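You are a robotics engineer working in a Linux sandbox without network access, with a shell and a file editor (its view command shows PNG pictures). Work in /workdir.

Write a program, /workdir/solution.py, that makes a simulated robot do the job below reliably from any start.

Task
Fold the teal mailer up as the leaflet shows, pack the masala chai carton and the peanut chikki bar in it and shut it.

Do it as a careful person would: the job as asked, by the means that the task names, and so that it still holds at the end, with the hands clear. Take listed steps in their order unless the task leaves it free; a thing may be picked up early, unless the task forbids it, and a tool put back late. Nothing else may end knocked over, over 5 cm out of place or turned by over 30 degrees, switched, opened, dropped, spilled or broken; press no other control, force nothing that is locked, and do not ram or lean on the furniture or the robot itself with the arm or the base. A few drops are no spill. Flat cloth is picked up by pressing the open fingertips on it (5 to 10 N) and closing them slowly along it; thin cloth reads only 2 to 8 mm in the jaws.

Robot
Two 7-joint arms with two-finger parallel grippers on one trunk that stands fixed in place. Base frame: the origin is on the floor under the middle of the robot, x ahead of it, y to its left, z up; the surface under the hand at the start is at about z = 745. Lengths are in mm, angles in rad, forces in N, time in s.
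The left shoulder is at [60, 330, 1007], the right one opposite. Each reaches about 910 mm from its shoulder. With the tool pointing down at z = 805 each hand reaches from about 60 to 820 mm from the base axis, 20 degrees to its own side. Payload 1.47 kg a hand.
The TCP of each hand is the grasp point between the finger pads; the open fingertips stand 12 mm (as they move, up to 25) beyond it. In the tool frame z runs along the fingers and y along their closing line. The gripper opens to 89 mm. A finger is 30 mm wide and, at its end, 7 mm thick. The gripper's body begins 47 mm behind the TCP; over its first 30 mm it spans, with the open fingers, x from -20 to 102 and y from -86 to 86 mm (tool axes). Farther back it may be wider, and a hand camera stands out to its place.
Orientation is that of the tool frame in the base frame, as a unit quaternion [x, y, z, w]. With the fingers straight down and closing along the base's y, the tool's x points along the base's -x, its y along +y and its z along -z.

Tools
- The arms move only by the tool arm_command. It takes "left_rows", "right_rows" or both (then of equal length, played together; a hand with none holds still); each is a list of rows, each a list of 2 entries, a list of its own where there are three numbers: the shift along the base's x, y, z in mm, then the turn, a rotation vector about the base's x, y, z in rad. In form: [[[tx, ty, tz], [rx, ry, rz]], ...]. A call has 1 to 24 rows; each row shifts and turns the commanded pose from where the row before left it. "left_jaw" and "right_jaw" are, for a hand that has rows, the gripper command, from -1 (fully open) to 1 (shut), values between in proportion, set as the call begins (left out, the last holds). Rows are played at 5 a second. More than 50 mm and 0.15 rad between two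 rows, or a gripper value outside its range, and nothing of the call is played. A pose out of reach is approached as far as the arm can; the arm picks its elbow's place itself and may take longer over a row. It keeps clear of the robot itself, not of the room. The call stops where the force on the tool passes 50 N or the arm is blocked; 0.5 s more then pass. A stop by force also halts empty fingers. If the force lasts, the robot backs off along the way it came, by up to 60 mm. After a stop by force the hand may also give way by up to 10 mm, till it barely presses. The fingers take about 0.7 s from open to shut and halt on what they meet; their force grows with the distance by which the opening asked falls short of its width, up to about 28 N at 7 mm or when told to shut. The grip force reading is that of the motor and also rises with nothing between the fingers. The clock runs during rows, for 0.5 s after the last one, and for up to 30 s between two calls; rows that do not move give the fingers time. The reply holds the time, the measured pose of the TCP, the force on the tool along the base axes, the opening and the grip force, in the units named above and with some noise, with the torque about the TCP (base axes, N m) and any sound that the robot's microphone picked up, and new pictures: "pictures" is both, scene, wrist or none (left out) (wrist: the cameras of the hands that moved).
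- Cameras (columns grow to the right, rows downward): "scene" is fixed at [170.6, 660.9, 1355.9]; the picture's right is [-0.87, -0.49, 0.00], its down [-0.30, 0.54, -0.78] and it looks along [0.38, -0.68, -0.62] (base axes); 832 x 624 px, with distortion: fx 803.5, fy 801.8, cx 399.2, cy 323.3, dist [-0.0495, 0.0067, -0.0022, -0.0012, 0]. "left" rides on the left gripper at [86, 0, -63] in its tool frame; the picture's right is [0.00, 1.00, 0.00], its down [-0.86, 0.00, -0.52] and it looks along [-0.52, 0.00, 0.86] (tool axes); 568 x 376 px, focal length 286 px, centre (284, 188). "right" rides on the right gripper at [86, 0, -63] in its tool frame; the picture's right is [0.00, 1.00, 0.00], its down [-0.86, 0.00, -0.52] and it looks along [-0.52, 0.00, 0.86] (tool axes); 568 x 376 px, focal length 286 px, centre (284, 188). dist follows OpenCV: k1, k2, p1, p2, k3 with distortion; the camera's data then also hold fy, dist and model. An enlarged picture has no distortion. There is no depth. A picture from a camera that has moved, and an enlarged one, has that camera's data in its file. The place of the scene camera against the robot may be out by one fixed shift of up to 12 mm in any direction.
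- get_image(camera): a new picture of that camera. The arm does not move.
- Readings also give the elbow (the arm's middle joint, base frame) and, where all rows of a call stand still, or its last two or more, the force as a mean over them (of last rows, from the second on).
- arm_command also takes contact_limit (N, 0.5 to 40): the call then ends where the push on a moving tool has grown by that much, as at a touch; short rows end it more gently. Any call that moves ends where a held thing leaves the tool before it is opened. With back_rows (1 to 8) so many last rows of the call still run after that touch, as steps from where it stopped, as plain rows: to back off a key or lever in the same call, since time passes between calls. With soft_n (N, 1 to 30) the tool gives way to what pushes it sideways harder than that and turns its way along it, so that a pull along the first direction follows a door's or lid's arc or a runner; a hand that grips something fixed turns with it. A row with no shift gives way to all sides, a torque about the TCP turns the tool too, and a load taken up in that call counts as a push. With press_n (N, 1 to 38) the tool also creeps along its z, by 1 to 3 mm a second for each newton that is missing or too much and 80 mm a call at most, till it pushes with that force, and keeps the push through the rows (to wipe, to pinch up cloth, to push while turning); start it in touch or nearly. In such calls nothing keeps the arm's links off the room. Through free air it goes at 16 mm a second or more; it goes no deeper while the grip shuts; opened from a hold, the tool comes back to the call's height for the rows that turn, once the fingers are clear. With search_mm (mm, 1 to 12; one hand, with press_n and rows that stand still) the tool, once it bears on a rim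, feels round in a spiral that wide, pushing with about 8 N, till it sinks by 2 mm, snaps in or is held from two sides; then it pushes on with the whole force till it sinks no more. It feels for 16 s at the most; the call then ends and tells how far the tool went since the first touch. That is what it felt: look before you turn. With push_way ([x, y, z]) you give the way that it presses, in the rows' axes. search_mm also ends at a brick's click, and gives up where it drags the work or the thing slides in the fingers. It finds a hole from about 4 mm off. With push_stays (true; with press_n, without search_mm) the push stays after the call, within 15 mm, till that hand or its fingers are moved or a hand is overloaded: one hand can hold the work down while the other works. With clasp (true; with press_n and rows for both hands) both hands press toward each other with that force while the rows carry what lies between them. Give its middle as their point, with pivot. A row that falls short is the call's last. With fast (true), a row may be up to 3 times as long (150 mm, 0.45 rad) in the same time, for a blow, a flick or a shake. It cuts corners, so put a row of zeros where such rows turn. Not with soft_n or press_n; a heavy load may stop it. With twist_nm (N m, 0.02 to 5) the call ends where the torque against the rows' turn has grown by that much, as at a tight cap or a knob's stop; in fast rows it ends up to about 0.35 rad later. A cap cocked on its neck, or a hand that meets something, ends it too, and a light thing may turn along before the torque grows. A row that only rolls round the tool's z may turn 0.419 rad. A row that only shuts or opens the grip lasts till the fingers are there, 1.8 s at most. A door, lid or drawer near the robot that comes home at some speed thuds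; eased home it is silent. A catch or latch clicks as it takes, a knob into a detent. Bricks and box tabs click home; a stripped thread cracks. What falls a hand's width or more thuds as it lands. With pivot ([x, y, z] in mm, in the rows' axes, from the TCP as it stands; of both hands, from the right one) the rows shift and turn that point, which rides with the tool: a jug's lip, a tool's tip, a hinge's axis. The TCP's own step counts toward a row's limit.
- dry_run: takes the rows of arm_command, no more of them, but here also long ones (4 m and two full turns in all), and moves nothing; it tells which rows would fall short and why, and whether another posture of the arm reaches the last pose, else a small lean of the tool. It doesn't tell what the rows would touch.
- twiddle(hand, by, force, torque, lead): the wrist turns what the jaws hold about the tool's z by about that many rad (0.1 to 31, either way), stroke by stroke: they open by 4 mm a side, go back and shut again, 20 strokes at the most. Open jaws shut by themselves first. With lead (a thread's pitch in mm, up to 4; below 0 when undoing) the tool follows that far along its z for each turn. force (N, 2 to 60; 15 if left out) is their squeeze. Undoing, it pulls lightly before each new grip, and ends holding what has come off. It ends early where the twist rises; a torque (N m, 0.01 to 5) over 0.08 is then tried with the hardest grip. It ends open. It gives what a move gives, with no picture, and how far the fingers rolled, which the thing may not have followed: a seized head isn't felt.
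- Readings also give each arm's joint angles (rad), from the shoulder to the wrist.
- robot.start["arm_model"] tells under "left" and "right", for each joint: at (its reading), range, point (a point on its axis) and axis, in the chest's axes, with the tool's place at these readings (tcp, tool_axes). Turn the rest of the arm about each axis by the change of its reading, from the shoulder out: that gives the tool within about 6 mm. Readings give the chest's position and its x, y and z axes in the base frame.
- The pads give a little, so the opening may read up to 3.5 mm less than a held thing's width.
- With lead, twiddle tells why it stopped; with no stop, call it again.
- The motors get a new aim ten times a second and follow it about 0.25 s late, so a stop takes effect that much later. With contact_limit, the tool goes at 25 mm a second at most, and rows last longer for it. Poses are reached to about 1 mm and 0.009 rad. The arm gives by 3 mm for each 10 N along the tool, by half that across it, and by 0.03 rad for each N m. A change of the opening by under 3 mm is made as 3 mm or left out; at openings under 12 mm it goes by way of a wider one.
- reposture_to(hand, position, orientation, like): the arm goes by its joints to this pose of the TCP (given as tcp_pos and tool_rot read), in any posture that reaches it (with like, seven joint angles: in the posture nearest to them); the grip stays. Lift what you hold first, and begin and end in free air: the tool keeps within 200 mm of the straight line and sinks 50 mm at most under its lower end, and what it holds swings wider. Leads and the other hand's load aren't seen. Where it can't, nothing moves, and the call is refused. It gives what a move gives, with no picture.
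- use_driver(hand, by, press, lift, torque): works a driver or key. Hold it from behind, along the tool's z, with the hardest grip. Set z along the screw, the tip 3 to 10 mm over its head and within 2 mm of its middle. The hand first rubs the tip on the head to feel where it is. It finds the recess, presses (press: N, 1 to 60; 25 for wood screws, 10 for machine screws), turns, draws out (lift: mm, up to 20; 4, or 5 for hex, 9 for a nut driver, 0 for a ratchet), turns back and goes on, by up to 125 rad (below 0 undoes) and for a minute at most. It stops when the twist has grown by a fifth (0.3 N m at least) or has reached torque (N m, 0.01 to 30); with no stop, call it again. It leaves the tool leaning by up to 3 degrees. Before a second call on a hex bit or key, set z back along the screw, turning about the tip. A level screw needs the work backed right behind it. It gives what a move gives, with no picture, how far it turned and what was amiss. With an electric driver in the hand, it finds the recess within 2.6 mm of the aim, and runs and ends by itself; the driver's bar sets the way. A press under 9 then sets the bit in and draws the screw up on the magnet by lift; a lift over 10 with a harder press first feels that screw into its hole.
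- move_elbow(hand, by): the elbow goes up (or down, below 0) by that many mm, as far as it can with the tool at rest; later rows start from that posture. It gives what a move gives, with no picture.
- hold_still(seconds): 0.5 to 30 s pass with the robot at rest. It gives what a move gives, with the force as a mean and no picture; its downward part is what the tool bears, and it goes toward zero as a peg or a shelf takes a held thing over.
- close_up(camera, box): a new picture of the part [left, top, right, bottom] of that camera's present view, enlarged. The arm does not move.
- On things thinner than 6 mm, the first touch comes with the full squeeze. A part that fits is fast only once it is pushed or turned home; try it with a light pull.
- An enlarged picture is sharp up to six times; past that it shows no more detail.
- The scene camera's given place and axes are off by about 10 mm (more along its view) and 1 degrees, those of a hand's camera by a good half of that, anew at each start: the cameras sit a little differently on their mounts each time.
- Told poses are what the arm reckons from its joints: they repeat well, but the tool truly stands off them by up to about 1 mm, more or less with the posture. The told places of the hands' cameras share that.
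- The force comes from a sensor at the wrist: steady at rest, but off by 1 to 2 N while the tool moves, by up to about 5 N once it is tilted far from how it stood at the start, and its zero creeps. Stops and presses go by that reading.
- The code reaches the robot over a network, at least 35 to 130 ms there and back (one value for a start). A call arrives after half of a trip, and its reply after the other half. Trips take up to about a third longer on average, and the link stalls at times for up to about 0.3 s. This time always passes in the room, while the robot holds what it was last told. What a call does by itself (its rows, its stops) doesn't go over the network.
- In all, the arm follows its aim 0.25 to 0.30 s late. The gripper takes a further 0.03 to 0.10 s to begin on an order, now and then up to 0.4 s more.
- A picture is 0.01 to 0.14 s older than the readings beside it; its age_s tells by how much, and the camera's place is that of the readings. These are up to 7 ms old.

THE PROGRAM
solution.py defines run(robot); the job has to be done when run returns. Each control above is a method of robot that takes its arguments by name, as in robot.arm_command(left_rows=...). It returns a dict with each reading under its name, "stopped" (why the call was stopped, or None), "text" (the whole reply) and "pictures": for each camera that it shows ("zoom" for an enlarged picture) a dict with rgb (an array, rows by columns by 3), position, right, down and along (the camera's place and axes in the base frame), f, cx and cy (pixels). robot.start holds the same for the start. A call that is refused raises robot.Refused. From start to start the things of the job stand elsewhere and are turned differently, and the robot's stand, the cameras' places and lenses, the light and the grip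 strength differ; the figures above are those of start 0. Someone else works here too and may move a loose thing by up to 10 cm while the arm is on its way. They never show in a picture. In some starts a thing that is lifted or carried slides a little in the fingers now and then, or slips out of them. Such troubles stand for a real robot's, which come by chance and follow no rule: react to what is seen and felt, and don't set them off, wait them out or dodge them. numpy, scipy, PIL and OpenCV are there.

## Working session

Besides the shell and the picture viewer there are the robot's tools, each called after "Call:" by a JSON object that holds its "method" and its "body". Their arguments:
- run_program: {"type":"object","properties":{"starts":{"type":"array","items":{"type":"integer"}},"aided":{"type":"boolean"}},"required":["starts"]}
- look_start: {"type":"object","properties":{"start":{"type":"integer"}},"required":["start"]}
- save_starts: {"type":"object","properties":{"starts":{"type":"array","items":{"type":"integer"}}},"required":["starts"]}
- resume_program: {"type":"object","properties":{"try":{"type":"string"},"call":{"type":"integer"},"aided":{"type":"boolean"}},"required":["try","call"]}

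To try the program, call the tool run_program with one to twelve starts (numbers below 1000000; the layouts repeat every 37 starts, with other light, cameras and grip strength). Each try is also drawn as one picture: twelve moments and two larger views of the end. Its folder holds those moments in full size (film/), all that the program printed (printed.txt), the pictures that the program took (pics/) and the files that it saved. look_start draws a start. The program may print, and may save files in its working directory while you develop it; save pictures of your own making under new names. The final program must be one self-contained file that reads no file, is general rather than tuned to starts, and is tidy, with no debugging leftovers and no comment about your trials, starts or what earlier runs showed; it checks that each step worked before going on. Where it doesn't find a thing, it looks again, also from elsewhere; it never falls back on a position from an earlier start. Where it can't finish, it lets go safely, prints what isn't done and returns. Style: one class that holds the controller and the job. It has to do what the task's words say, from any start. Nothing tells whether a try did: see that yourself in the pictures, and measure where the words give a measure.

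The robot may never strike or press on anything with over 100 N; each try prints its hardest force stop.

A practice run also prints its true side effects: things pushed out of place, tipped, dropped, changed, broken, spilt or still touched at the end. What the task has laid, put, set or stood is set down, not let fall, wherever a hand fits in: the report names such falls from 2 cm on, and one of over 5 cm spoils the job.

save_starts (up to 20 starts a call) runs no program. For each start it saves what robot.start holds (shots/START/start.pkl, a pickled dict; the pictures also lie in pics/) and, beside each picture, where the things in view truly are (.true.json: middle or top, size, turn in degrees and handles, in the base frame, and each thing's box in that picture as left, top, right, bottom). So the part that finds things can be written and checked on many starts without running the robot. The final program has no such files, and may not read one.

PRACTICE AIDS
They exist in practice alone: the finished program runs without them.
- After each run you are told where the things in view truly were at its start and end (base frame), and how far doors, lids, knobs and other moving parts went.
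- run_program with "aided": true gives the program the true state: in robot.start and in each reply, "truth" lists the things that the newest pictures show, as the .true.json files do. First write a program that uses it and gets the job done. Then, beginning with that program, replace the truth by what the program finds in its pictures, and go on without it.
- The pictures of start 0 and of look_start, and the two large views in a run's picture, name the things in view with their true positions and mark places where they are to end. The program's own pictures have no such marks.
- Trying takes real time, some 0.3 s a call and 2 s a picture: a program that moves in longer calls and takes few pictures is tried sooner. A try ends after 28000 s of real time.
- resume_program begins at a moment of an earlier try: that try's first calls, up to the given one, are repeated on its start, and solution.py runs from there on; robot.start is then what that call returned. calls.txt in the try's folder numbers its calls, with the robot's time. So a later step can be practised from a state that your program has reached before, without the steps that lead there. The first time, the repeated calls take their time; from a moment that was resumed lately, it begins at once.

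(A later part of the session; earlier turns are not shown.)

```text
truly, at the start (base frame, mm): teal mailer middle [531.0, -119.0, 746.0], turned -54.0 degrees; masala chai carton middle [497.0, 163.0, 755.0], turned -12.0 degrees; teal mailer inside top [534.0, -117.0, 748.0], turned -54.0 degrees; peanut chikki bar middle [511.0, -390.0, 753.0], turned -40.0 degrees; steel gathiya die middle [517.0, -550.0, 767.0], turned 0.0 degrees; teal mailer left inner wall middle [418.0, 39.0, 746.0], turned to 0.0 degrees (shut 90.0, open 0.0); teal mailer left wall top middle [437.0, 11.0, 746.0], turned to 0.0 degrees (shut 90.0, open 0.0); die rest middle [563.0, -549.0, 755.0], turned -90.0 degrees; brass sev die middle [609.0, -549.0, 767.0], turned 0.0 degrees; teal mailer left outer wall middle [458.0, -17.0, 746.0], turned to -0.0 degrees (shut 90.0, open 0.0); teal mailer right front ear middle [527.0, -263.0, 746.0], turned to -0.0 degrees (shut 90.0, open 0.0); press cap middle [448.0, -635.0, 793.0], turned 0.0 degrees; teal mailer left front ear middle [393.0, -76.0, 746.0], turned to -0.0 degrees (shut 90.0, open 0.0); teal mailer left back ear middle [534.0, 25.0, 746.0], turned to 0.0 degrees (shut 90.0, open 0.0); teal mailer right inner wall middle [644.0, -277.0, 746.0], turned to 0.0 degrees (shut 90.0, open 0.0); teal mailer right wall top middle [624.0, -249.0, 746.0], turned to 0.0 degrees (shut 90.0, open 0.0)
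truly, at the end (base frame, mm): teal mailer middle [452.0, -122.0, 746.0], turned -92.0 degrees; teal mailer right wall top middle [449.0, -212.0, 810.0], turned to 84.9 degrees (shut 90.0, open 0.0); teal mailer left wall top middle [455.0, -32.0, 810.0], turned to 85.4 degrees (shut 90.0, open 0.0); teal mailer right outer wall middle [448.0, -216.0, 778.0], turned to 89.6 degrees (shut 90.0, open 0.0); teal mailer right lid wing middle [450.0, -202.0, 784.0], turned to 95.0 degrees (shut 90.0, open 0.0); teal mailer right inner wall middle [449.0, -208.0, 779.0], turned to 94.4 degrees (shut 90.0, open 0.0); teal mailer left outer wall middle [455.0, -29.0, 778.0], turned to 89.6 degrees (shut 90.0, open 0.0); teal mailer left lid wing middle [455.0, -43.0, 784.0], turned to 96.6 degrees (shut 90.0, open 0.0); teal mailer left inner wall middle [455.0, -36.0, 779.0], turned to 93.9 degrees (shut 90.0, open 0.0); teal mailer lid middle [452.0, -122.0, 807.0], turned to 91.4 degrees (shut 90.0, open 0.0); teal mailer back wall middle [508.0, -124.0, 778.0], turned to 90.9 degrees (shut 90.0, open 0.0); teal mailer front wall middle [395.0, -120.0, 778.0], turned to 89.4 degrees (shut 90.0, open 0.0); steel gathiya die middle [517.0, -550.0, 767.0], turned 0.0 degrees; die rest middle [563.0, -549.0, 755.0], turned -90.0 degrees; brass sev die middle [609.0, -549.0, 767.0], turned 0.0 degrees; press cap middle [448.0, -635.0, 793.0], turned 0.0 degrees
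truly, parts that move: teal mailer left inner wall turns from 90 (shut) to 0 (open) degrees: 0 at the start, 0 to 108.9 on the way, 93.9 at the end; teal mailer left wall top turns from 90 (shut) to 0 (open) degrees: 0 at the start, -0.3 to 99.3 on the way, 85.4 at the end; teal mailer left outer wall turns from 90 (shut) to 0 (open) degrees: -0 at the start, -0.7 to 90.5 on the way, 89.6 at the end; teal mailer right front ear turns from 90 (shut) to 0 (open) degrees: -0 at the start, -25 to 161.7 on the way, 89.5 at the end; teal mailer left front ear turns from 90 (shut) to 0 (open) degrees: -0 at the start, -25 to 163.6 on the way, 89.5 at the end; teal mailer left back ear turns from 90 (shut) to 0 (open) degrees: 0 at the start, -53.3 to 160.9 on the way, 89.5 at the end; teal mailer right inner wall turns from 90 (shut) to 0 (open) degrees: 0 at the start, 0 to 108.9 on the way, 94.4 at the end; teal mailer right wall top turns from 90 (shut) to 0 (open) degrees: 0 at the start, 0 to 99.3 on the way, 84.9 at the end
The mailer is folded, packed and shut.

start 1033: the program ran to its end; ended at 601 s after 308 calls; force stops 0; side effects: none; picture: runs/094_start1033/film.png
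truly, at the start (base frame, mm): teal mailer middle [558.0, 47.0, 746.0], turned -63.0 degrees; masala chai carton middle [607.0, 357.0, 755.0], turned -71.0 degrees; teal mailer inside top [562.0, 49.0, 748.0], turned -63.0 degrees; peanut chikki bar middle [754.0, -148.0, 753.0], turned -168.0 degrees; press cap middle [577.0, -491.0, 793.0], turned 10.0 degrees; gram flour dough middle [656.0, -685.0, 781.0], turned 10.0 degrees; press piston middle [618.0, -580.0, 760.0], turned 10.0 degrees; dough saucer middle [656.0, -685.0, 749.0], turned 10.0 degrees; teal mailer left inner wall middle [469.0, 220.0, 746.0], turned to 0.0 degrees (shut 90.0, open 0.0); teal mailer left wall top middle [485.0, 189.0, 746.0], turned to 0.0 degrees (shut 90.0, open 0.0); teal mailer left front ear middle [428.0, 110.0, 746.0], turned to -0.0 degrees (shut 90.0, open 0.0); teal mailer left outer wall middle [501.0, 158.0, 746.0], turned to -0.0 degrees (shut 90.0, open 0.0); steel gathiya die middle [631.0, -395.0, 767.0], turned 10.0 degrees; teal mailer left back ear middle [582.0, 189.0, 746.0], turned to 0.0 degrees (shut 90.0, open 0.0); teal mailer front wall middle [480.0, 7.0, 746.0], turned to 0.0 degrees (shut 90.0, open 0.0); die rest middle [677.0, -388.0, 755.0], turned -80.0 degrees
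truly, at the end (base frame, mm): teal mailer middle [496.0, 3.0, 746.0], turned -72.0 degrees; teal mailer left wall top middle [467.0, 88.0, 810.0], turned to 84.1 degrees (shut 90.0, open 0.0); teal mailer right wall top middle [524.0, -83.0, 810.0], turned to 85.8 degrees (shut 90.0, open 0.0); teal mailer left outer wall middle [466.0, 91.0, 778.0], turned to 89.6 degrees (shut 90.0, open 0.0); teal mailer left lid wing middle [472.0, 78.0, 784.0], turned to 97.6 degrees (shut 90.0, open 0.0); teal mailer right outer wall middle [525.0, -86.0, 778.0], turned to 89.6 degrees (shut 90.0, open 0.0); teal mailer left inner wall middle [469.0, 85.0, 779.0], turned to 95.2 degrees (shut 90.0, open 0.0); teal mailer right lid wing middle [521.0, -72.0, 784.0], turned to 98.1 degrees (shut 90.0, open 0.0); teal mailer lid middle [496.0, 3.0, 807.0], turned to 91.4 degrees (shut 90.0, open 0.0); teal mailer back wall middle [549.0, 20.0, 778.0], turned to 91.0 degrees (shut 90.0, open 0.0); teal mailer tuck flap middle [445.0, -14.0, 777.0], turned to 88.2 degrees (shut 90.0, open 0.0); teal mailer front wall middle [442.0, -15.0, 778.0], turned to 89.4 degrees (shut 90.0, open 0.0); steel gathiya die middle [631.0, -395.0, 767.0], turned 10.0 degrees; die rest middle [677.0, -388.0, 755.0], turned -80.0 degrees; brass sev die middle [722.0, -380.0, 767.0], turned 10.0 degrees; press cap middle [577.0, -491.0, 793.0], turned 10.0 degrees
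truly, parts that move: teal mailer left inner wall turns from 90 (shut) to 0 (open) degrees: 0 at the start, 0 to 109.1 on the way, 95.2 at the end; teal mailer left wall top turns from 90 (shut) to 0 (open) degrees: 0 at the start, 0 to 99.2 on the way, 84.1 at the end; teal mailer left front ear turns from 90 (shut) to 0 (open) degrees: -0 at the start, -26.7 to 161.3 on the way, 89.5 at the end; teal mailer left outer wall turns from 90 (shut) to 0 (open) degrees: -0 at the start, -0 to 90.4 on the way, 89.6 at the end; teal mailer left back ear turns from 90 (shut) to 0 (open) degrees: 0 at the start, -51 to 163.4 on the way, 89.5 at the end; teal mailer front wall turns from 90 (shut) to 0 (open) degrees: 0 at the start, 0 to 146.1 on the way, 89.4 at the end; teal mailer left lid wing turns from 90 (shut) to 0 (open) degrees: 0 at the start, 0 to 168.5 on the way, 97.6 at the end; teal mailer back wall turns from 90 (shut) to 0 (open) degrees: -0 at the start, -0 to 154.2 on the way, 91 at the end
The mailer is folded, packed and shut.

start 1034: the program ran to its end; ended at 607 s after 315 calls; force stops 0; side effects: none; picture: runs/094_start1034/film.png
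truly, at the start (base frame, mm): teal mailer middle [474.0, 13.0, 746.0], turned -59.0 degrees; masala chai carton middle [701.0, 291.0, 755.0], turned -164.0 degrees; teal mailer inside top [477.0, 15.0, 748.0], turned -59.0 degrees; peanut chikki bar middle [531.0, -336.0, 753.0], turned 170.0 degrees; teal mailer right front ear middle [460.0, -130.0, 746.0], turned to -0.0 degrees (shut 90.0, open 0.0); teal mailer right inner wall middle [575.0, -153.0, 746.0], turned to 0.0 degrees (shut 90.0, open 0.0); teal mailer right wall top middle [557.0, -123.0, 746.0], turned to 0.0 degrees (shut 90.0, open 0.0); teal mailer right outer wall middle [539.0, -94.0, 746.0], turned to -0.0 degrees (shut 90.0, open 0.0); steel gathiya die middle [474.0, -458.0, 767.0], turned -4.0 degrees; die rest middle [520.0, -461.0, 755.0], turned -94.0 degrees; brass sev die middle [565.0, -464.0, 767.0], turned -4.0 degrees; teal mailer front wall middle [399.0, -33.0, 746.0], turned to 0.0 degrees (shut 90.0, open 0.0); teal mailer left wall top middle [391.0, 150.0, 746.0], turned to 0.0 degrees (shut 90.0, open 0.0); teal mailer left inner wall middle [373.0, 179.0, 746.0], turned to 0.0 degrees (shut 90.0, open 0.0); teal mailer left outer wall middle [409.0, 120.0, 746.0], turned to -0.0 degrees (shut 90.0, open 0.0); teal mailer left back ear middle [488.0, 156.0, 746.0], turned to 0.0 degrees (shut 90.0, open 0.0)
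truly, at the end (base frame, mm): teal mailer middle [485.0, 6.0, 746.0], turned -86.0 degrees; teal mailer left wall top middle [478.0, 96.0, 810.0], turned to 84.8 degrees (shut 90.0, open 0.0); teal mailer right wall top middle [492.0, -83.0, 810.0], turned to 83.9 degrees (shut 90.0, open 0.0); teal mailer left outer wall middle [478.0, 100.0, 778.0], turned to 89.6 degrees (shut 90.0, open 0.0); teal mailer left lid wing middle [480.0, 87.0, 784.0], turned to 94.3 degrees (shut 90.0, open 0.0); teal mailer right outer wall middle [493.0, -87.0, 778.0], turned to 89.6 degrees (shut 90.0, open 0.0); teal mailer left inner wall middle [479.0, 93.0, 779.0], turned to 94.5 degrees (shut 90.0, open 0.0); teal mailer right lid wing middle [493.0, -72.0, 784.0], turned to 98.0 degrees (shut 90.0, open 0.0); teal mailer right inner wall middle [492.0, -80.0, 779.0], turned to 95.4 degrees (shut 90.0, open 0.0); teal mailer lid middle [486.0, 7.0, 807.0], turned to 91.4 degrees (shut 90.0, open 0.0); teal mailer back wall middle [541.0, 11.0, 778.0], turned to 91.0 degrees (shut 90.0, open 0.0); teal mailer tuck flap middle [432.0, 2.0, 777.0], turned to 88.1 degrees (shut 90.0, open 0.0); teal mailer front wall middle [429.0, 2.0, 778.0], turned to 89.4 degrees (shut 90.0, open 0.0); steel gathiya die middle [474.0, -458.0, 767.0], turned -4.0 degrees; die rest middle [520.0, -461.0, 755.0], turned -94.0 degrees; press cap middle [399.0, -538.0, 793.0], turned -4.0 degrees
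truly, parts that move: teal mailer right front ear turns from 90 (shut) to 0 (open) degrees: -0 at the start, -23.5 to 161.5 on the way, 89.5 at the end; teal mailer right inner wall turns from 90 (shut) to 0 (open) degrees: 0 at the start, 0 to 109.2 on the way, 95.4 at the end; teal mailer right wall top turns from 90 (shut) to 0 (open) degrees: 0 at the start, -0.3 to 99.1 on the way, 83.9 at the end; teal mailer right outer wall turns from 90 (shut) to 0 (open) degrees: -0 at the start, -0 to 90.4 on the way, 89.6 at the end; teal mailer front wall turns from 90 (shut) to 0 (open) degrees: 0 at the start, 0 to 145 on the way, 89.4 at the end; teal mailer left wall top turns from 90 (shut) to 0 (open) degrees: 0 at the start, -0.2 to 98.9 on the way, 84.8 at the end; teal mailer left inner wall turns from 90 (shut) to 0 (open) degrees: 0 at the start, 0 to 109.1 on the way, 94.5 at the end; teal mailer left outer wall turns from 90 (shut) to 0 (open) degrees: -0 at the start, -0.2 to 90.4 on the way, 89.6 at the end
The mailer is folded, packed and shut.

start 1035: the program ran to its end; ended at 629 s after 306 calls; force stops 0; side effects: none; picture: runs/094_start1035/film.png
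truly, at the start (base frame, mm): teal mailer middle [566.0, 167.0, 746.0], turned -85.0 degrees; masala chai carton middle [667.0, 432.0, 755.0], turned 52.0 degrees; teal mailer inside top [570.0, 167.0, 748.0], turned -85.0 degrees; peanut chikki bar middle [556.0, -139.0, 753.0], turned 93.0 degrees; press cap middle [523.0, -450.0, 793.0], turned 5.0 degrees; press piston middle [556.0, -542.0, 760.0], turned 5.0 degrees; teal mailer left front ear middle [470.0, 273.0, 746.0], turned to -0.0 degrees (shut 90.0, open 0.0); gram flour dough middle [586.0, -650.0, 781.0], turned 5.0 degrees; teal mailer left inner wall middle [549.0, 360.0, 746.0], turned to 0.0 degrees (shut 90.0, open 0.0); teal mailer left wall top middle [552.0, 326.0, 746.0], turned to 0.0 degrees (shut 90.0, open 0.0); teal mailer left outer wall middle [555.0, 291.0, 746.0], turned to -0.0 degrees (shut 90.0, open 0.0); steel gathiya die middle [584.0, -359.0, 767.0], turned 5.0 degrees; dough saucer middle [586.0, -650.0, 749.0], turned 5.0 degrees; teal mailer front wall middle [479.0, 159.0, 746.0], turned to 0.0 degrees (shut 90.0, open 0.0); die rest middle [630.0, -355.0, 755.0], turned -85.0 degrees; teal mailer left back ear middle [642.0, 289.0, 746.0], turned to 0.0 degrees (shut 90.0, open 0.0)
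truly, at the end (base frame, mm): teal mailer left wall top middle [464.0, 218.0, 810.0], turned to 83.5 degrees (shut 90.0, open 0.0); teal mailer right wall top middle [483.0, 38.0, 810.0], turned to 83.6 degrees (shut 90.0, open 0.0); teal mailer left outer wall middle [464.0, 221.0, 778.0], turned to 89.6 degrees (shut 90.0, open 0.0); teal mailer right outer wall middle [484.0, 35.0, 778.0], turned to 89.6 degrees (shut 90.0, open 0.0); teal mailer left lid wing middle [467.0, 207.0, 784.0], turned to 95.7 degrees (shut 90.0, open 0.0); teal mailer right lid wing middle [483.0, 49.0, 784.0], turned to 97.0 degrees (shut 90.0, open 0.0); teal mailer left inner wall middle [465.0, 214.0, 779.0], turned to 95.8 degrees (shut 90.0, open 0.0); teal mailer right inner wall middle [483.0, 42.0, 779.0], turned to 95.7 degrees (shut 90.0, open 0.0); teal mailer lid middle [475.0, 128.0, 807.0], turned to 91.4 degrees (shut 90.0, open 0.0); teal mailer back wall middle [530.0, 134.0, 778.0], turned to 90.9 degrees (shut 90.0, open 0.0); teal mailer tuck flap middle [420.0, 122.0, 777.0], turned to 88.1 degrees (shut 90.0, open 0.0); teal mailer front wall middle [417.0, 122.0, 778.0], turned to 89.4 degrees (shut 90.0, open 0.0); die rest middle [630.0, -355.0, 755.0], turned -85.0 degrees; brass sev die middle [675.0, -350.0, 767.0], turned 5.0 degrees
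truly, parts that move: teal mailer left front ear turns from 90 (shut) to 0 (open) degrees: -0 at the start, -24.1 to 160.9 on the way, 89.5 at the end; teal mailer left inner wall turns from 90 (shut) to 0 (open) degrees: 0 at the start, 0 to 108.8 on the way, 95.8 at the end; teal mailer left wall top turns from 90 (shut) to 0 (open) degrees: 0 at the start, 0 to 99.2 on the way, 83.5 at the end; teal mailer left outer wall turns from 90 (shut) to 0 (open) degrees: -0 at the start, -0 to 90.4 on the way, 89.6 at the end; teal mailer front wall turns from 90 (shut) to 0 (open) degrees: 0 at the start, 0 to 145.2 on the way, 89.4 at the end; teal mailer left back ear turns from 90 (shut) to 0 (open) degrees: 0 at the start, -60 to 162.4 on the way, 89.5 at the end; teal mailer right front ear turns from 90 (shut) to 0 (open) degrees: -0 at the start, -24.1 to 162.8 on the way, 89.5 at the end; teal mailer right outer wall turns from 90 (shut) to 0 (open) degrees: -0 at the start, -0.6 to 90.4 on the way, 89.6 at the end
The mailer is folded, packed and shut.
```

View /workdir/runs/094_start1025/film.png

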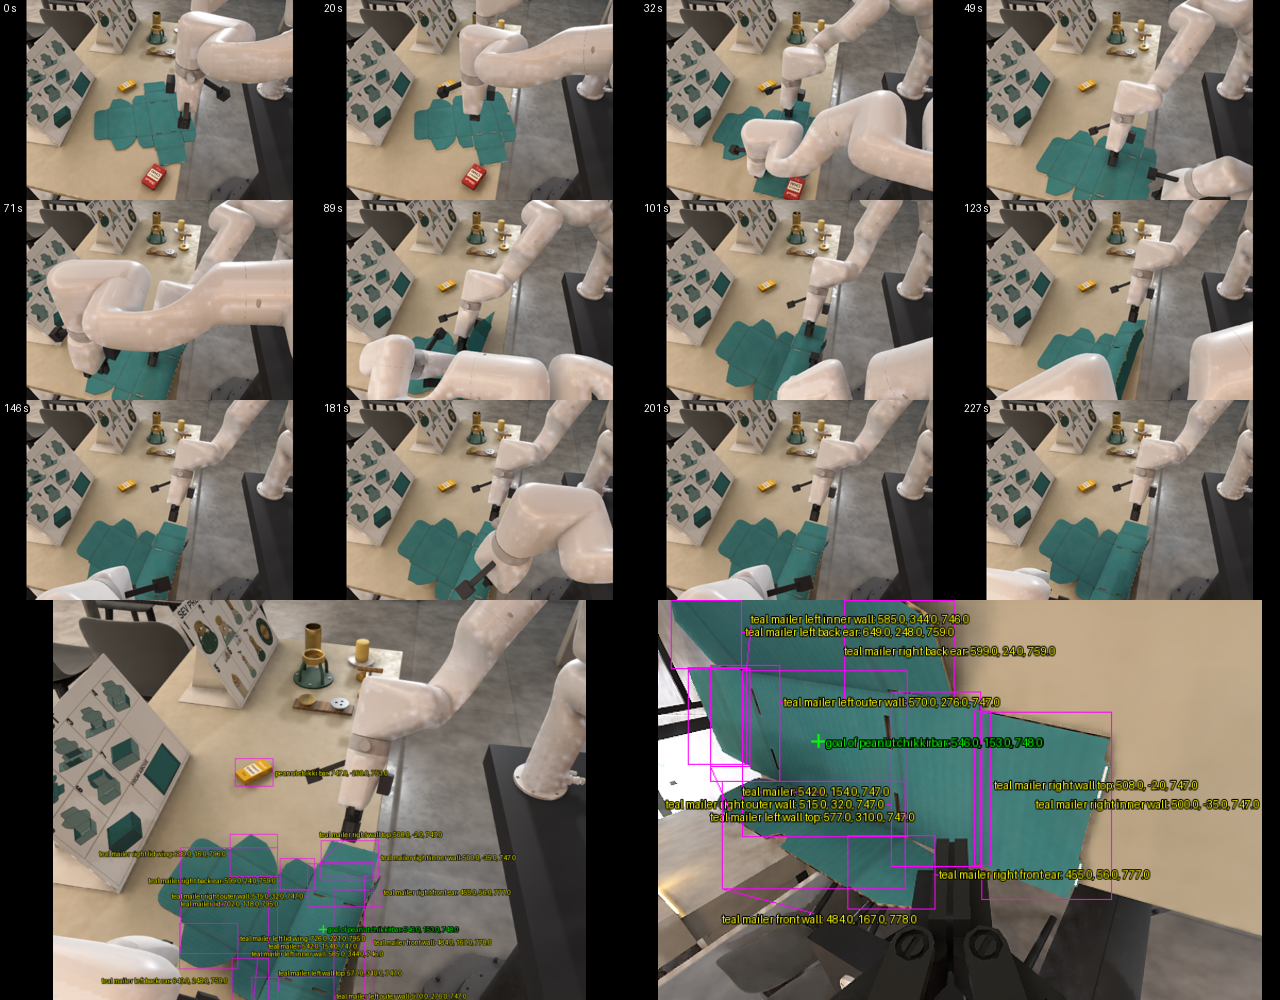

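```bash
cd /workdir && cp solution.py good_094.py && ls runs/094_start1025 runs/094_start1025/pics runs/094_start1025/film; sed -n 1,5p runs/094_start1025/calls.txt | cut -c1-250
```

```text
runs/094_start1025:
calls.txt
film
film.png
pics
printed.txt
solution.py

runs/094_start1025/film:
00_0s.png
01_20s.png
02_32s.png
03_49s.png
04_71s.png
05_89s.png
06_101s.png
07_123s.png
08_146s.png
09_181s.png
10_201s.png
11_227s.png

runs/094_start1025/pics:
000_left.json
000_left.png
000_right.json
000_right.png
000_scene.json
000_scene.png
006_right.json
006_right.png
007_left.json
007_left.png
009_right.json
009_right.png
010_left.json
010_left.png
013_right.json
013_right.png
014_left.json
014_left.png
016_right.json
016_right.png
017_left.json
017_left.png
020_right.json
020_right.png
021_left.json
021_left.png
031_right.json
031_right.png
032_left.json
032_left.png
035_right.json
035_right.png
039_left.json
039_left.png
051_left.json
051_left.png
054_left.json
054_left.png
079_left.json
079_left.png
080_left.json
080_left.png
088_left.json
088_left.png
093_right.json
093_right.png
097_left.json
097_left.png
104_left.json
104_left.png
109_right.json
109_right.png
112_left.json
112_left.png
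119_left.json
119_left.png
124_right.json
124_right.png
128_left.json
128_left.png
135_left.json
135_left.png
140_right.json
140_right.png
143_left.json
143_left.png
1 1.2 s arm_command
2 2.6 s reposture_to
3 4.9 s reposture_to
4 6.0 s arm_command
5 6.1 s get_image
```

```bash
cd /workdir && cat src/5*.py; sed -n 1,215p src/6*.py
```

```text
    # ------------------------------------------------------------------ surveying and placing the blank

    def visit(self, poses):
        self.move({g: [pose] for g, pose in poses.items()}, dwell=1)
        return [self.snap(g) for g in HAND]

    def over_blank(self):
        """Pictures from both hands, side by side over the flat blank."""
        middle = self.blank_middle()
        x, y = min(middle.real, 600) - 30, np.clip(middle.imag, -150, 150)
        return self.visit({g: vec(x, y - g * 160, 960, 0, 0, 0) for g in HAND})

    def survey(self):
        """Look at the table from all sides; the flat blank also serves to calibrate the cameras."""
        def station(x, y, azimuth):
            return {g: vec(x, -g * y, 1100, g * azimuth, 0, 0) for g in HAND}

        self.move({g: [np.r_[self.aim[g][:2], 1110, self.aim[g][3:]]] for g in HAND}, jaws={1: 0, -1: 0})
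        stations = [station(400, 170, 165), station(540, 240, 90), station(620, 170, 0), station(560, 260, -90)]
        for g in sorted(HAND, key=lambda g: g * self.aim[g][1], reverse=True):
            self.repose(g, stations[0][g])
        views = [view for poses in stations for view in self.visit(poses)]
        self.search(views, range(0, 360, 4))
        self.require(self.fit(views, calibrate=True), "the flat mailer cannot be made out")
        views += self.over_blank()
        self.require(self.fit(views, calibrate=True), "the flat mailer does not lie still")
        stations = [station(640, 340, 20), station(420, 400, -30), station(660, 150, 60)]
        for name in GOODS:
            while (spot := self.find_thing(views, name)) is None:
                self.require(stations, f"the {name} cannot be made out")
                views += self.visit(stations.pop(0))
            self.goods[name] = spot
        self.map_table(views)

    def blank_middle(self):
        return complex(*self.place[:2]) + cis(self.place[2]) * BLANK_MIDDLE

    def crowding(self, middles, turns, margins=(20, 20)):
        """By how much the blank, with its middle there and so turned, would be too near other things;
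        the margins are those of its sides and of its far end."""
        middles, turns = np.broadcast_arrays(middles, turns)
        rim = np.concatenate([points[::3] for points, _ in RIMS.values()])
        room = on_grid(self.room, middles.reshape(-1, 1) + cis(turns.reshape(-1, 1)) * (rim - BLANK_MIDDLE))
        return np.maximum(0, np.interp(rim.imag, (210, 250), margins) - room).max(1).reshape(middles.shape)

    def work_place(self):
        """The middle and turn at which the blank lies free, about square to the table's edge
        and near the robot's middle, with its front wall overhanging."""
        point, angle = self.edge
        skews = np.arange(-12, 13, 4)
        turns = self.place[2] + wrap(angle - 90 - self.place[2]) + skews
        fronts = point + 1j * cis(angle) * np.arange(-300, 301, 10)[:, None]
        goals = fronts + cis(turns) * (BLANK_MIDDLE + 76j)
        cost = (fronts.imag / 70) ** 2 + 0.3 * abs(skews) + self.crowding(goals, turns)
        i, k = np.unravel_index(cost.argmin(), cost.shape)
        return goals[i, k], turns[k]

    def roomy_place(self):
        """The free place a little farther from the table's edge where the arms work most easily."""
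        shifts = cis(self.edge[1]) * (np.arange(0, 91, 10)[:, None] + 1j * np.arange(-40, 41, 10)).ravel()
        places = complex(*self.place[:2]) + shifts
        cost = abs((places - EASY_PLACE) / 50) ** 2 + np.maximum(0, abs((places - EASY_PLACE).real) - 50)
        for part in (0.5, 1):
            crowding = self.crowding(self.blank_middle() + part * shifts, self.place[2], (16, 32))
            cost += crowding + crowding ** 2 / 10
        best = places[cost.argmin()]
        return vec(best.real, best.imag, self.place[2])

    def free_way(self, goal, goal_turn):
        """Middles and turns along the shortest way to the goal that keeps clear of other things."""
        count = 12 + int(abs(goal_turn - self.place[2]) / 5)
        line = np.linspace(self.blank_middle(), goal, count)
        turns = np.interp(range(count), [2, count - 3], [self.place[2], goal_turn])
        steps = np.arange(-126, 127, 7)
        offsets = (steps[:, None] + 1j * steps).ravel()
        swerve = abs(offsets[:, None] - offsets) ** 2 / 40
        costs = [abs(offsets) ** 2]
        for middle, angle in zip(line[-2:0:-1], turns[-2:0:-1]):
            overhang = np.maximum(0, 110 - self.inside_edge(middle + offsets))
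            costs.append(self.crowding(middle + offsets, angle) ** 2 + overhang ** 2 + (swerve + costs[-1]).min(1))
        way = [costs[0].argmin()]
        for cost in reversed(costs):
            way.append((swerve[way[-1]] + cost).argmin())
        return line + offsets[way], turns

    def slide_blank(self, middles, turns):
        """Press on the flat blank with both hands, far apart, and lead it along a way."""
        spots = [x + 1j * y for x in range(-200, 201, 10) for y in range(-100, 271, 10) if any(
            cv2.pointPolygonTest(np.float32(panel[3]), (x, y), True) >= 22 for panel in PANELS.values())]
        ways = middles + cis(turns) * (np.array(spots)[:, None] - BLANK_MIDDLE)
        ways += FINGER_CREEP * (ways - ways[:, :1])
        off_table = np.maximum(0, 30 - self.inside_edge(ways)).max(1)
        tracks = {}
        for g in HAND:
            stretch = np.maximum(0, abs(ways - self.shoulder(g)) - 700).max(1)
            wanted = middles.mean() * (1 - g * 150j / abs(middles.mean()))
            way = ways[np.argmin(abs(ways.mean(1) - wanted) + 5 * (off_table + stretch))]
            inward = self.shoulder(g) - way.mean()
            lean = -8j * g + np.clip((abs(inward) - 560) / 12, 0, 14) * inward / abs(inward)
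            angles = [(a - turns.mean(), lean.real, lean.imag) for a in turns]
            tracks[g] = np.array([np.r_[raised(place, TABLE_Z + 10) - tip_length(0) * tool_axes(*tool)[:, 2], tool]
                                  for place, tool in zip(way, angles)])
        rise = np.r_[UP, 0, 0, 0]
        self.move({g: [track[0] + height * rise for height in (90, 60, 0)] for g, track in tracks.items()})
        self.send({g: [STILL] * 6 for g in HAND}, press_n=8, push_way=[0, 0, -1])
        self.move({g: list(self.aim[g] + track[1:] - track[0]) for g, track in tracks.items()},
                  step=14, press_n=8, push_way=[0, 0, -1])
        self.move({g: [self.aim[g] + 20 * rise, self.aim[g] + 70 * rise] for g in HAND})
        origin = middles[-1] - cis(turns[-1]) * BLANK_MIDDLE
        self.place = vec(origin.real, origin.imag, turns[-1])

    def arrange_blank(self):
        """Slide and turn the blank to its work place, stroke by stroke."""
        for _ in range(10):
            goal, goal_turn = self.work_place()
            miss = (goal - self.blank_middle()) / cis(self.edge[1])
            if abs(miss.real) < 11 and abs(miss.imag) < 25 and abs(goal_turn - self.place[2]) < 5:
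                return
            middles, turns = self.free_way(goal, goal_turn)
            stroke = abs(turns - turns[0]) < 50
            self.slide_blank(middles[stroke], turns[stroke])
            if not self.find(self.over_blank()):
                self.survey()
        raise RuntimeError("the blank cannot be brought to the table's edge")

    # ------------------------------------------------------------------ looking and holding

    @staticmethod
    def lookout(azimuth):
        """A waypoint above and beside the mailer from which the hand's camera sees it."""
        return (145 + 30 * cosd(azimuth), 10 + 80 * sind(azimuth), 235), azimuth, \
            (33 * max(0, cosd(azimuth)) ** 2, 12 * min(0, sind(azimuth)))

    def park(self, g, azimuth):
        """Bring a free hand to its lookout, with the elbow up."""
        self.release(g)
        goal = self.pose(g, *self.lookout(azimuth), opening=0)
        if np.linalg.norm(goal - self.aim[g]) < 15 and not self.opening[g]:
            return
        part_turn = self.aim[g][3] + np.clip(goal[3] - self.aim[g][3], -30, 30)
        self.move({g: [np.r_[goal[:3], part_turn, goal[4:]]]}, jaws={g: 0})
        if abs(goal[3] - self.aim[g][3]) > 1 or abs(self.read(g, "joint angles")[2]) > 0.35:
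            self.repose(g, goal)

    def track(self, views):
        """Bring the mailer's place and folds up to date; tells whether it was found about as expected."""
        place, folds = self.place.copy(), dict(self.folds)
        self.fit(views)
        self.folds.update(folds)
        for name in self.in_work:
            self.scan_fold(views, name)
        if self.fit(views):
            return True
        self.place, self.folds = place, folds
        return False

    def find(self, views):
        """Track the mailer; if it is not where it was, search the views for it."""
        if self.track(views):
            return True
        place = self.place.copy()
        self.search(views, place[2] + np.arange(-60, 61, 4))
        self.settle(views, [place, self.place])
        if self.track(views):
            return True
        self.place = place
        return False

    def stays(self, g):
        """Whether the hand's camera sees the mailer where it was."""
        place = self.place.copy()
        return self.find([self.snap(g)]) and np.linalg.norm(self.place - place) < 8

    def look(self, g, azimuth=255):
        """Find the mailer from the lookout; failing that, from higher up and other sides."""
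        self.park(g, azimuth)
        found = self.find([self.snap(g)])
        for other in (0, 90, 255):
            if not found:
                self.repose(g, self.pose(g, (150, 40 * sind(other), 330), other))
                found = self.find([self.snap(g)])
        self.require(found, "the mailer cannot be made out")
        self.park(g, azimuth)

    def push_way(self, g):
        """Down and, on flat card, a little toward the shoulder, so that the arm does not give sideways."""
        inward = self.shoulder(g) - complex(*self.aim[g][:2])
        return raised(0.35 * (self.holds[g] != "rim") * inward / abs(inward), -1)

    def hold(self, g, where):
        """Press the mailer to the table with the shut fingers, leaning out of the other hand's way."""
        (x, y, z), _, azimuth, lean, spot, newtons = HOLDS[where]
        self.release(g)
        tips = [(x + 50, y, 115), (x + 12, y, z + 30), (x + 12, y, z + 30), (x, y, z + 4)]
        self.path(g, *[(tip, azimuth, (lean, 0), spot) for tip in tips])
        self.holds[g], self.tipped = where, where == "back wall"
        self.press(g, newtons, 8, self.push_way(g), push_stays=True)
        self.require(abs(self.tip(g, spot)[2] - z) < 4, "the holding finger missed its place")

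    def steady(self, g, where, azimuth=255):
        """Have the other hand hold the mailer there, unless it does already, and look with this one."""
        place, play, holding_azimuth, _, spot, _ = HOLDS[where]
        for _ in range(3):
            if self.holds.get(-g) != where:
                if self.holds.get(g) != where:
                    self.park(g, azimuth)
                self.look(-g, holding_azimuth)
                self.hold(-g, where)
            self.look(g, azimuth)
            if np.linalg.norm(self.tip(-g, spot) - place) < play:
                return
            self.release(-g)
        raise RuntimeError("the mailer does not stay under the holding finger")

    def pinch(self, g):
        """Take the front wall between the fingers."""
        self.release(g)
        self.path(g, ((110, -61, 125), 180, (30, 0)), *[((75, -61, 80), 180, (30, 0))] * 3,
                  ((45, -59, 24), 180, (30, 0)), opening=40, dwell=1)
        self.holds[g] = "pinch"
        self.path(g, ((45, -56.5, 24), 180, (30, 0)), opening=0, dwell=3)
        self.require(1 < self.read(g, "opening") < 6, "the front wall is not in the fingers")

    def release(self, g):
        back = -tool_axes(*self.aim[g][3:])[:, 2]
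        if g in self.loads:
            self.put_back(g)
        elif self.holds.get(g) == "pinch":
            del self.holds[g]
            self.jaw(g, 30)
            self.shift(g, 75 * back)
        elif g in self.holds:
            off = -12 * self.push_way(g)
            del self.holds[g]
            self.aim[g], self.aim_unsure[g] = self.measured(g), False
            self.shift(g, off, off + 40 * (back + UP))
            self.aim_unsure[g] = True

    # ------------------------------------------------------------------ folding the box

    def fold_front(self, g):
        """Lift the front wall from under the table's edge and crease it well past upright."""
        def against(a, lean):
            return on_wall(-1, a, 53, 40), 90, (0, -lean), TOE

        if self.folds["front"] < 20:
            self.arrange_blank()
        self.steady(g, "blank", 90)
        under = vec(0, 0.5, -0.866)
        tips = [(40, -140, 80), (40, -128, 25), (40, -128, -26), (40, -108, -26)]
        tips += [on_wall(-1, a, 63, 40) + under * depth
                 for a, depth in [(0, 23), (8, 22), (16, 20), (28, 18), (42, 16), (60, 13)]]
        if self.folds["front"] >= 20:
            tips = [(40, -140, 80), (40, -135, 12)] + tips[-3:]
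        else:
            self.require(self.inside_edge(complex(*self.to_base((40, -119.5, 0))[:2])) < -24, "the blank has moved")
        self.path(g, *[(tip, 90, (0, -30), TOE) for tip in tips[:2]])
        self.path(g, *[(tip, 90, (0, -30), TOE) for tip in tips[2:]], step=25)
        self.folds["front"] = 84
        self.path(g, against(75, 28), against(90, 25), against(110, 20), against(122, 15))
        self.path(g, against(136, 12), against(150, 10), step=2, dwell=20)
        self.path(g, against(125, 8), against(100, 8), against(70, 8), ((55, -110, 100), 90))
        self.folds["front ear", 1] = self.folds["front ear", -1] = -10
        self.look(g, 70)
        self.require(self.folds["front"] > 72, "the front wall does not stand")

    def crease_back(self, g):
        """Crease the back wall till it slants off the table far enough for a finger to get under the lid."""
        self.steady(g, self.holds.get(-g, "side wall"), 90)
        for _ in range(3):
            if self.folds["back"] < 20:
                self.raise_floor(g)
                self.look(g)
        self.require(self.folds["back"] >= 20, "the back wall did not rise")

    def raise_floor(self, g):
        """Hold the back wall down, raise the floor by the front wall and lay it down again where there is room."""
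        def lifted(a):
            pitch = 0.72 * a
            tip = 45, 56.5 - 113 * cosd(a) + 22.6 * sind(pitch), HALF_CARD + 113 * sind(a) + 22.6 * cosd(pitch)
            return tip, 180, (30, 0), (0, 0), -pitch

        first = max(0, self.folds["back"])
        self.pinch(g)
        self.release(-g)
        self.path(g, lifted(first))
        self.hold(-g, "back wall")
        self.path(g, *map(lifted, np.linspace(first, 60, 7)), dwell=20)
        self.require(self.read(g, "opening") > 1, "the front wall slipped out of the fingers")
        self.path(g, *map(lifted, (50, 40, 30)))
        self.folds["back"] = 26
        self.release(-g)
        self.path(-g, ((210, 40, 115), 90, (33, 0), PAD))
        self.place = self.roomy_place()
        self.path(g, *map(lifted, (30, 20, 10, 0)), step=5, contact_limit=7)
        self.hold(-g, "side wall")

    def fold_back(self, g):
        """Push the lid up from behind its wing, then crease the back wall well past upright."""
        def behind(a, up, x, lower=0, lean=32):
            return on_wall(1, a, up, x) - lower * UP, 270, (lean, 0), TOE

        self.steady(g, "side wall")
        self.path(g, ((185, 60, 130), 270, (25, 0)), *[(tip, 270, (25, 0), TOE) for tip in
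                                                       [(175, 215, 80), (108, 228, 50), (100, 225, 15)]])
        self.path(g, behind(20, 158, 84, 40, 25), behind(27, 157, 86, 36, 25), behind(35, 156, 88, 32, 27),
                  behind(45, 156, 90, 27, 30), behind(60, 156, 93, 22, 30), step=25)
        self.folds["back"] = 89
        self.path(g, behind(75, 157, 93, 22, 30), behind(90, 132, 98), behind(105, 128, 98), behind(120, 120, 90),
                  step=25)
        self.path(g, behind(130, 100, 76), behind(138, 75, 68), behind(142, 58, 62), behind(156, 54, 60),
                  step=8, dwell=36)
        self.path(g, behind(140, 60, 64), behind(134, 80, 70), behind(128, 100, 80), behind(118, 122, 95),
                  behind(100, 128, 100), behind(85, 130, 103), behind(68, 130, 108),
                  ((200, 110, 130), 270, (32, 0)), ((200, 0, 140), 270, (20, 0)), step=25)
        self.folds["back ear", 1] = self.folds["back ear", -1] = -14
        self.look(g)
        self.require(self.folds["back"] > 86, "the back wall does not stand")

    def fold_ear(self, g, end):
        """Sweep an ear of the front (end -1) or back wall inward, almost flat on its wall."""
        def against(a, z, lean):
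            along, normal = vec(cosd(a), -end * sind(a), 0), vec(-sind(a), -end * cosd(a), 0)
            touch = vec(90, end * (56.5 + 0.15 * z), z) + 39 * along - HALF_CARD * normal
            return touch - np.clip(normal * (4, 3, 0), -1, 1) * (5, 14.7, 0), 270, lean

        name = "back ear" if end > 0 else "front ear", g
        self.steady(g, "floor")
        if end > 0:
            approach = [((190, 20, 85), (35, -8)), ((185, 115, 55), (52, -8)), ((170, 120, 40), (52, -10)),
                        ((131, 120, 30), (54, -14)), ((131, 100, 30), (54, -18))]
            sweep = [((130, 60, 29), 270, (54, -18)), ((127, 36, 26), 270, (53, -18)), ((121, 24, 22), 270, (50, -16)),
                     ((114, 13, 20), 270, (46, -14)), ((97, 3, 15), 270, (36, -12)), ((91, 2, 14), 270, (21, -10)),
                     against(115, 12, (15, -8)), against(140, 10, (12, -8)), against(160, 9, (10, -9))]
            self.folds["back"] = min(self.folds["back"], 82)
        else:
            approach = [(tip, (15, 0)) for tip in [(170, -104, 70), (160, -106, 24), (126, -106, 20)]]
            sweep = [against(a, z, (lean, 0)) for a, z, lean in
                     [(-20, 18, 15), (15, 16, 15), (45, 16, 15), (70, 16, 12), (90, 16, 10),
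                      (115, 14, 10), (140, 11, 10), (163, 10, 10)]]
```

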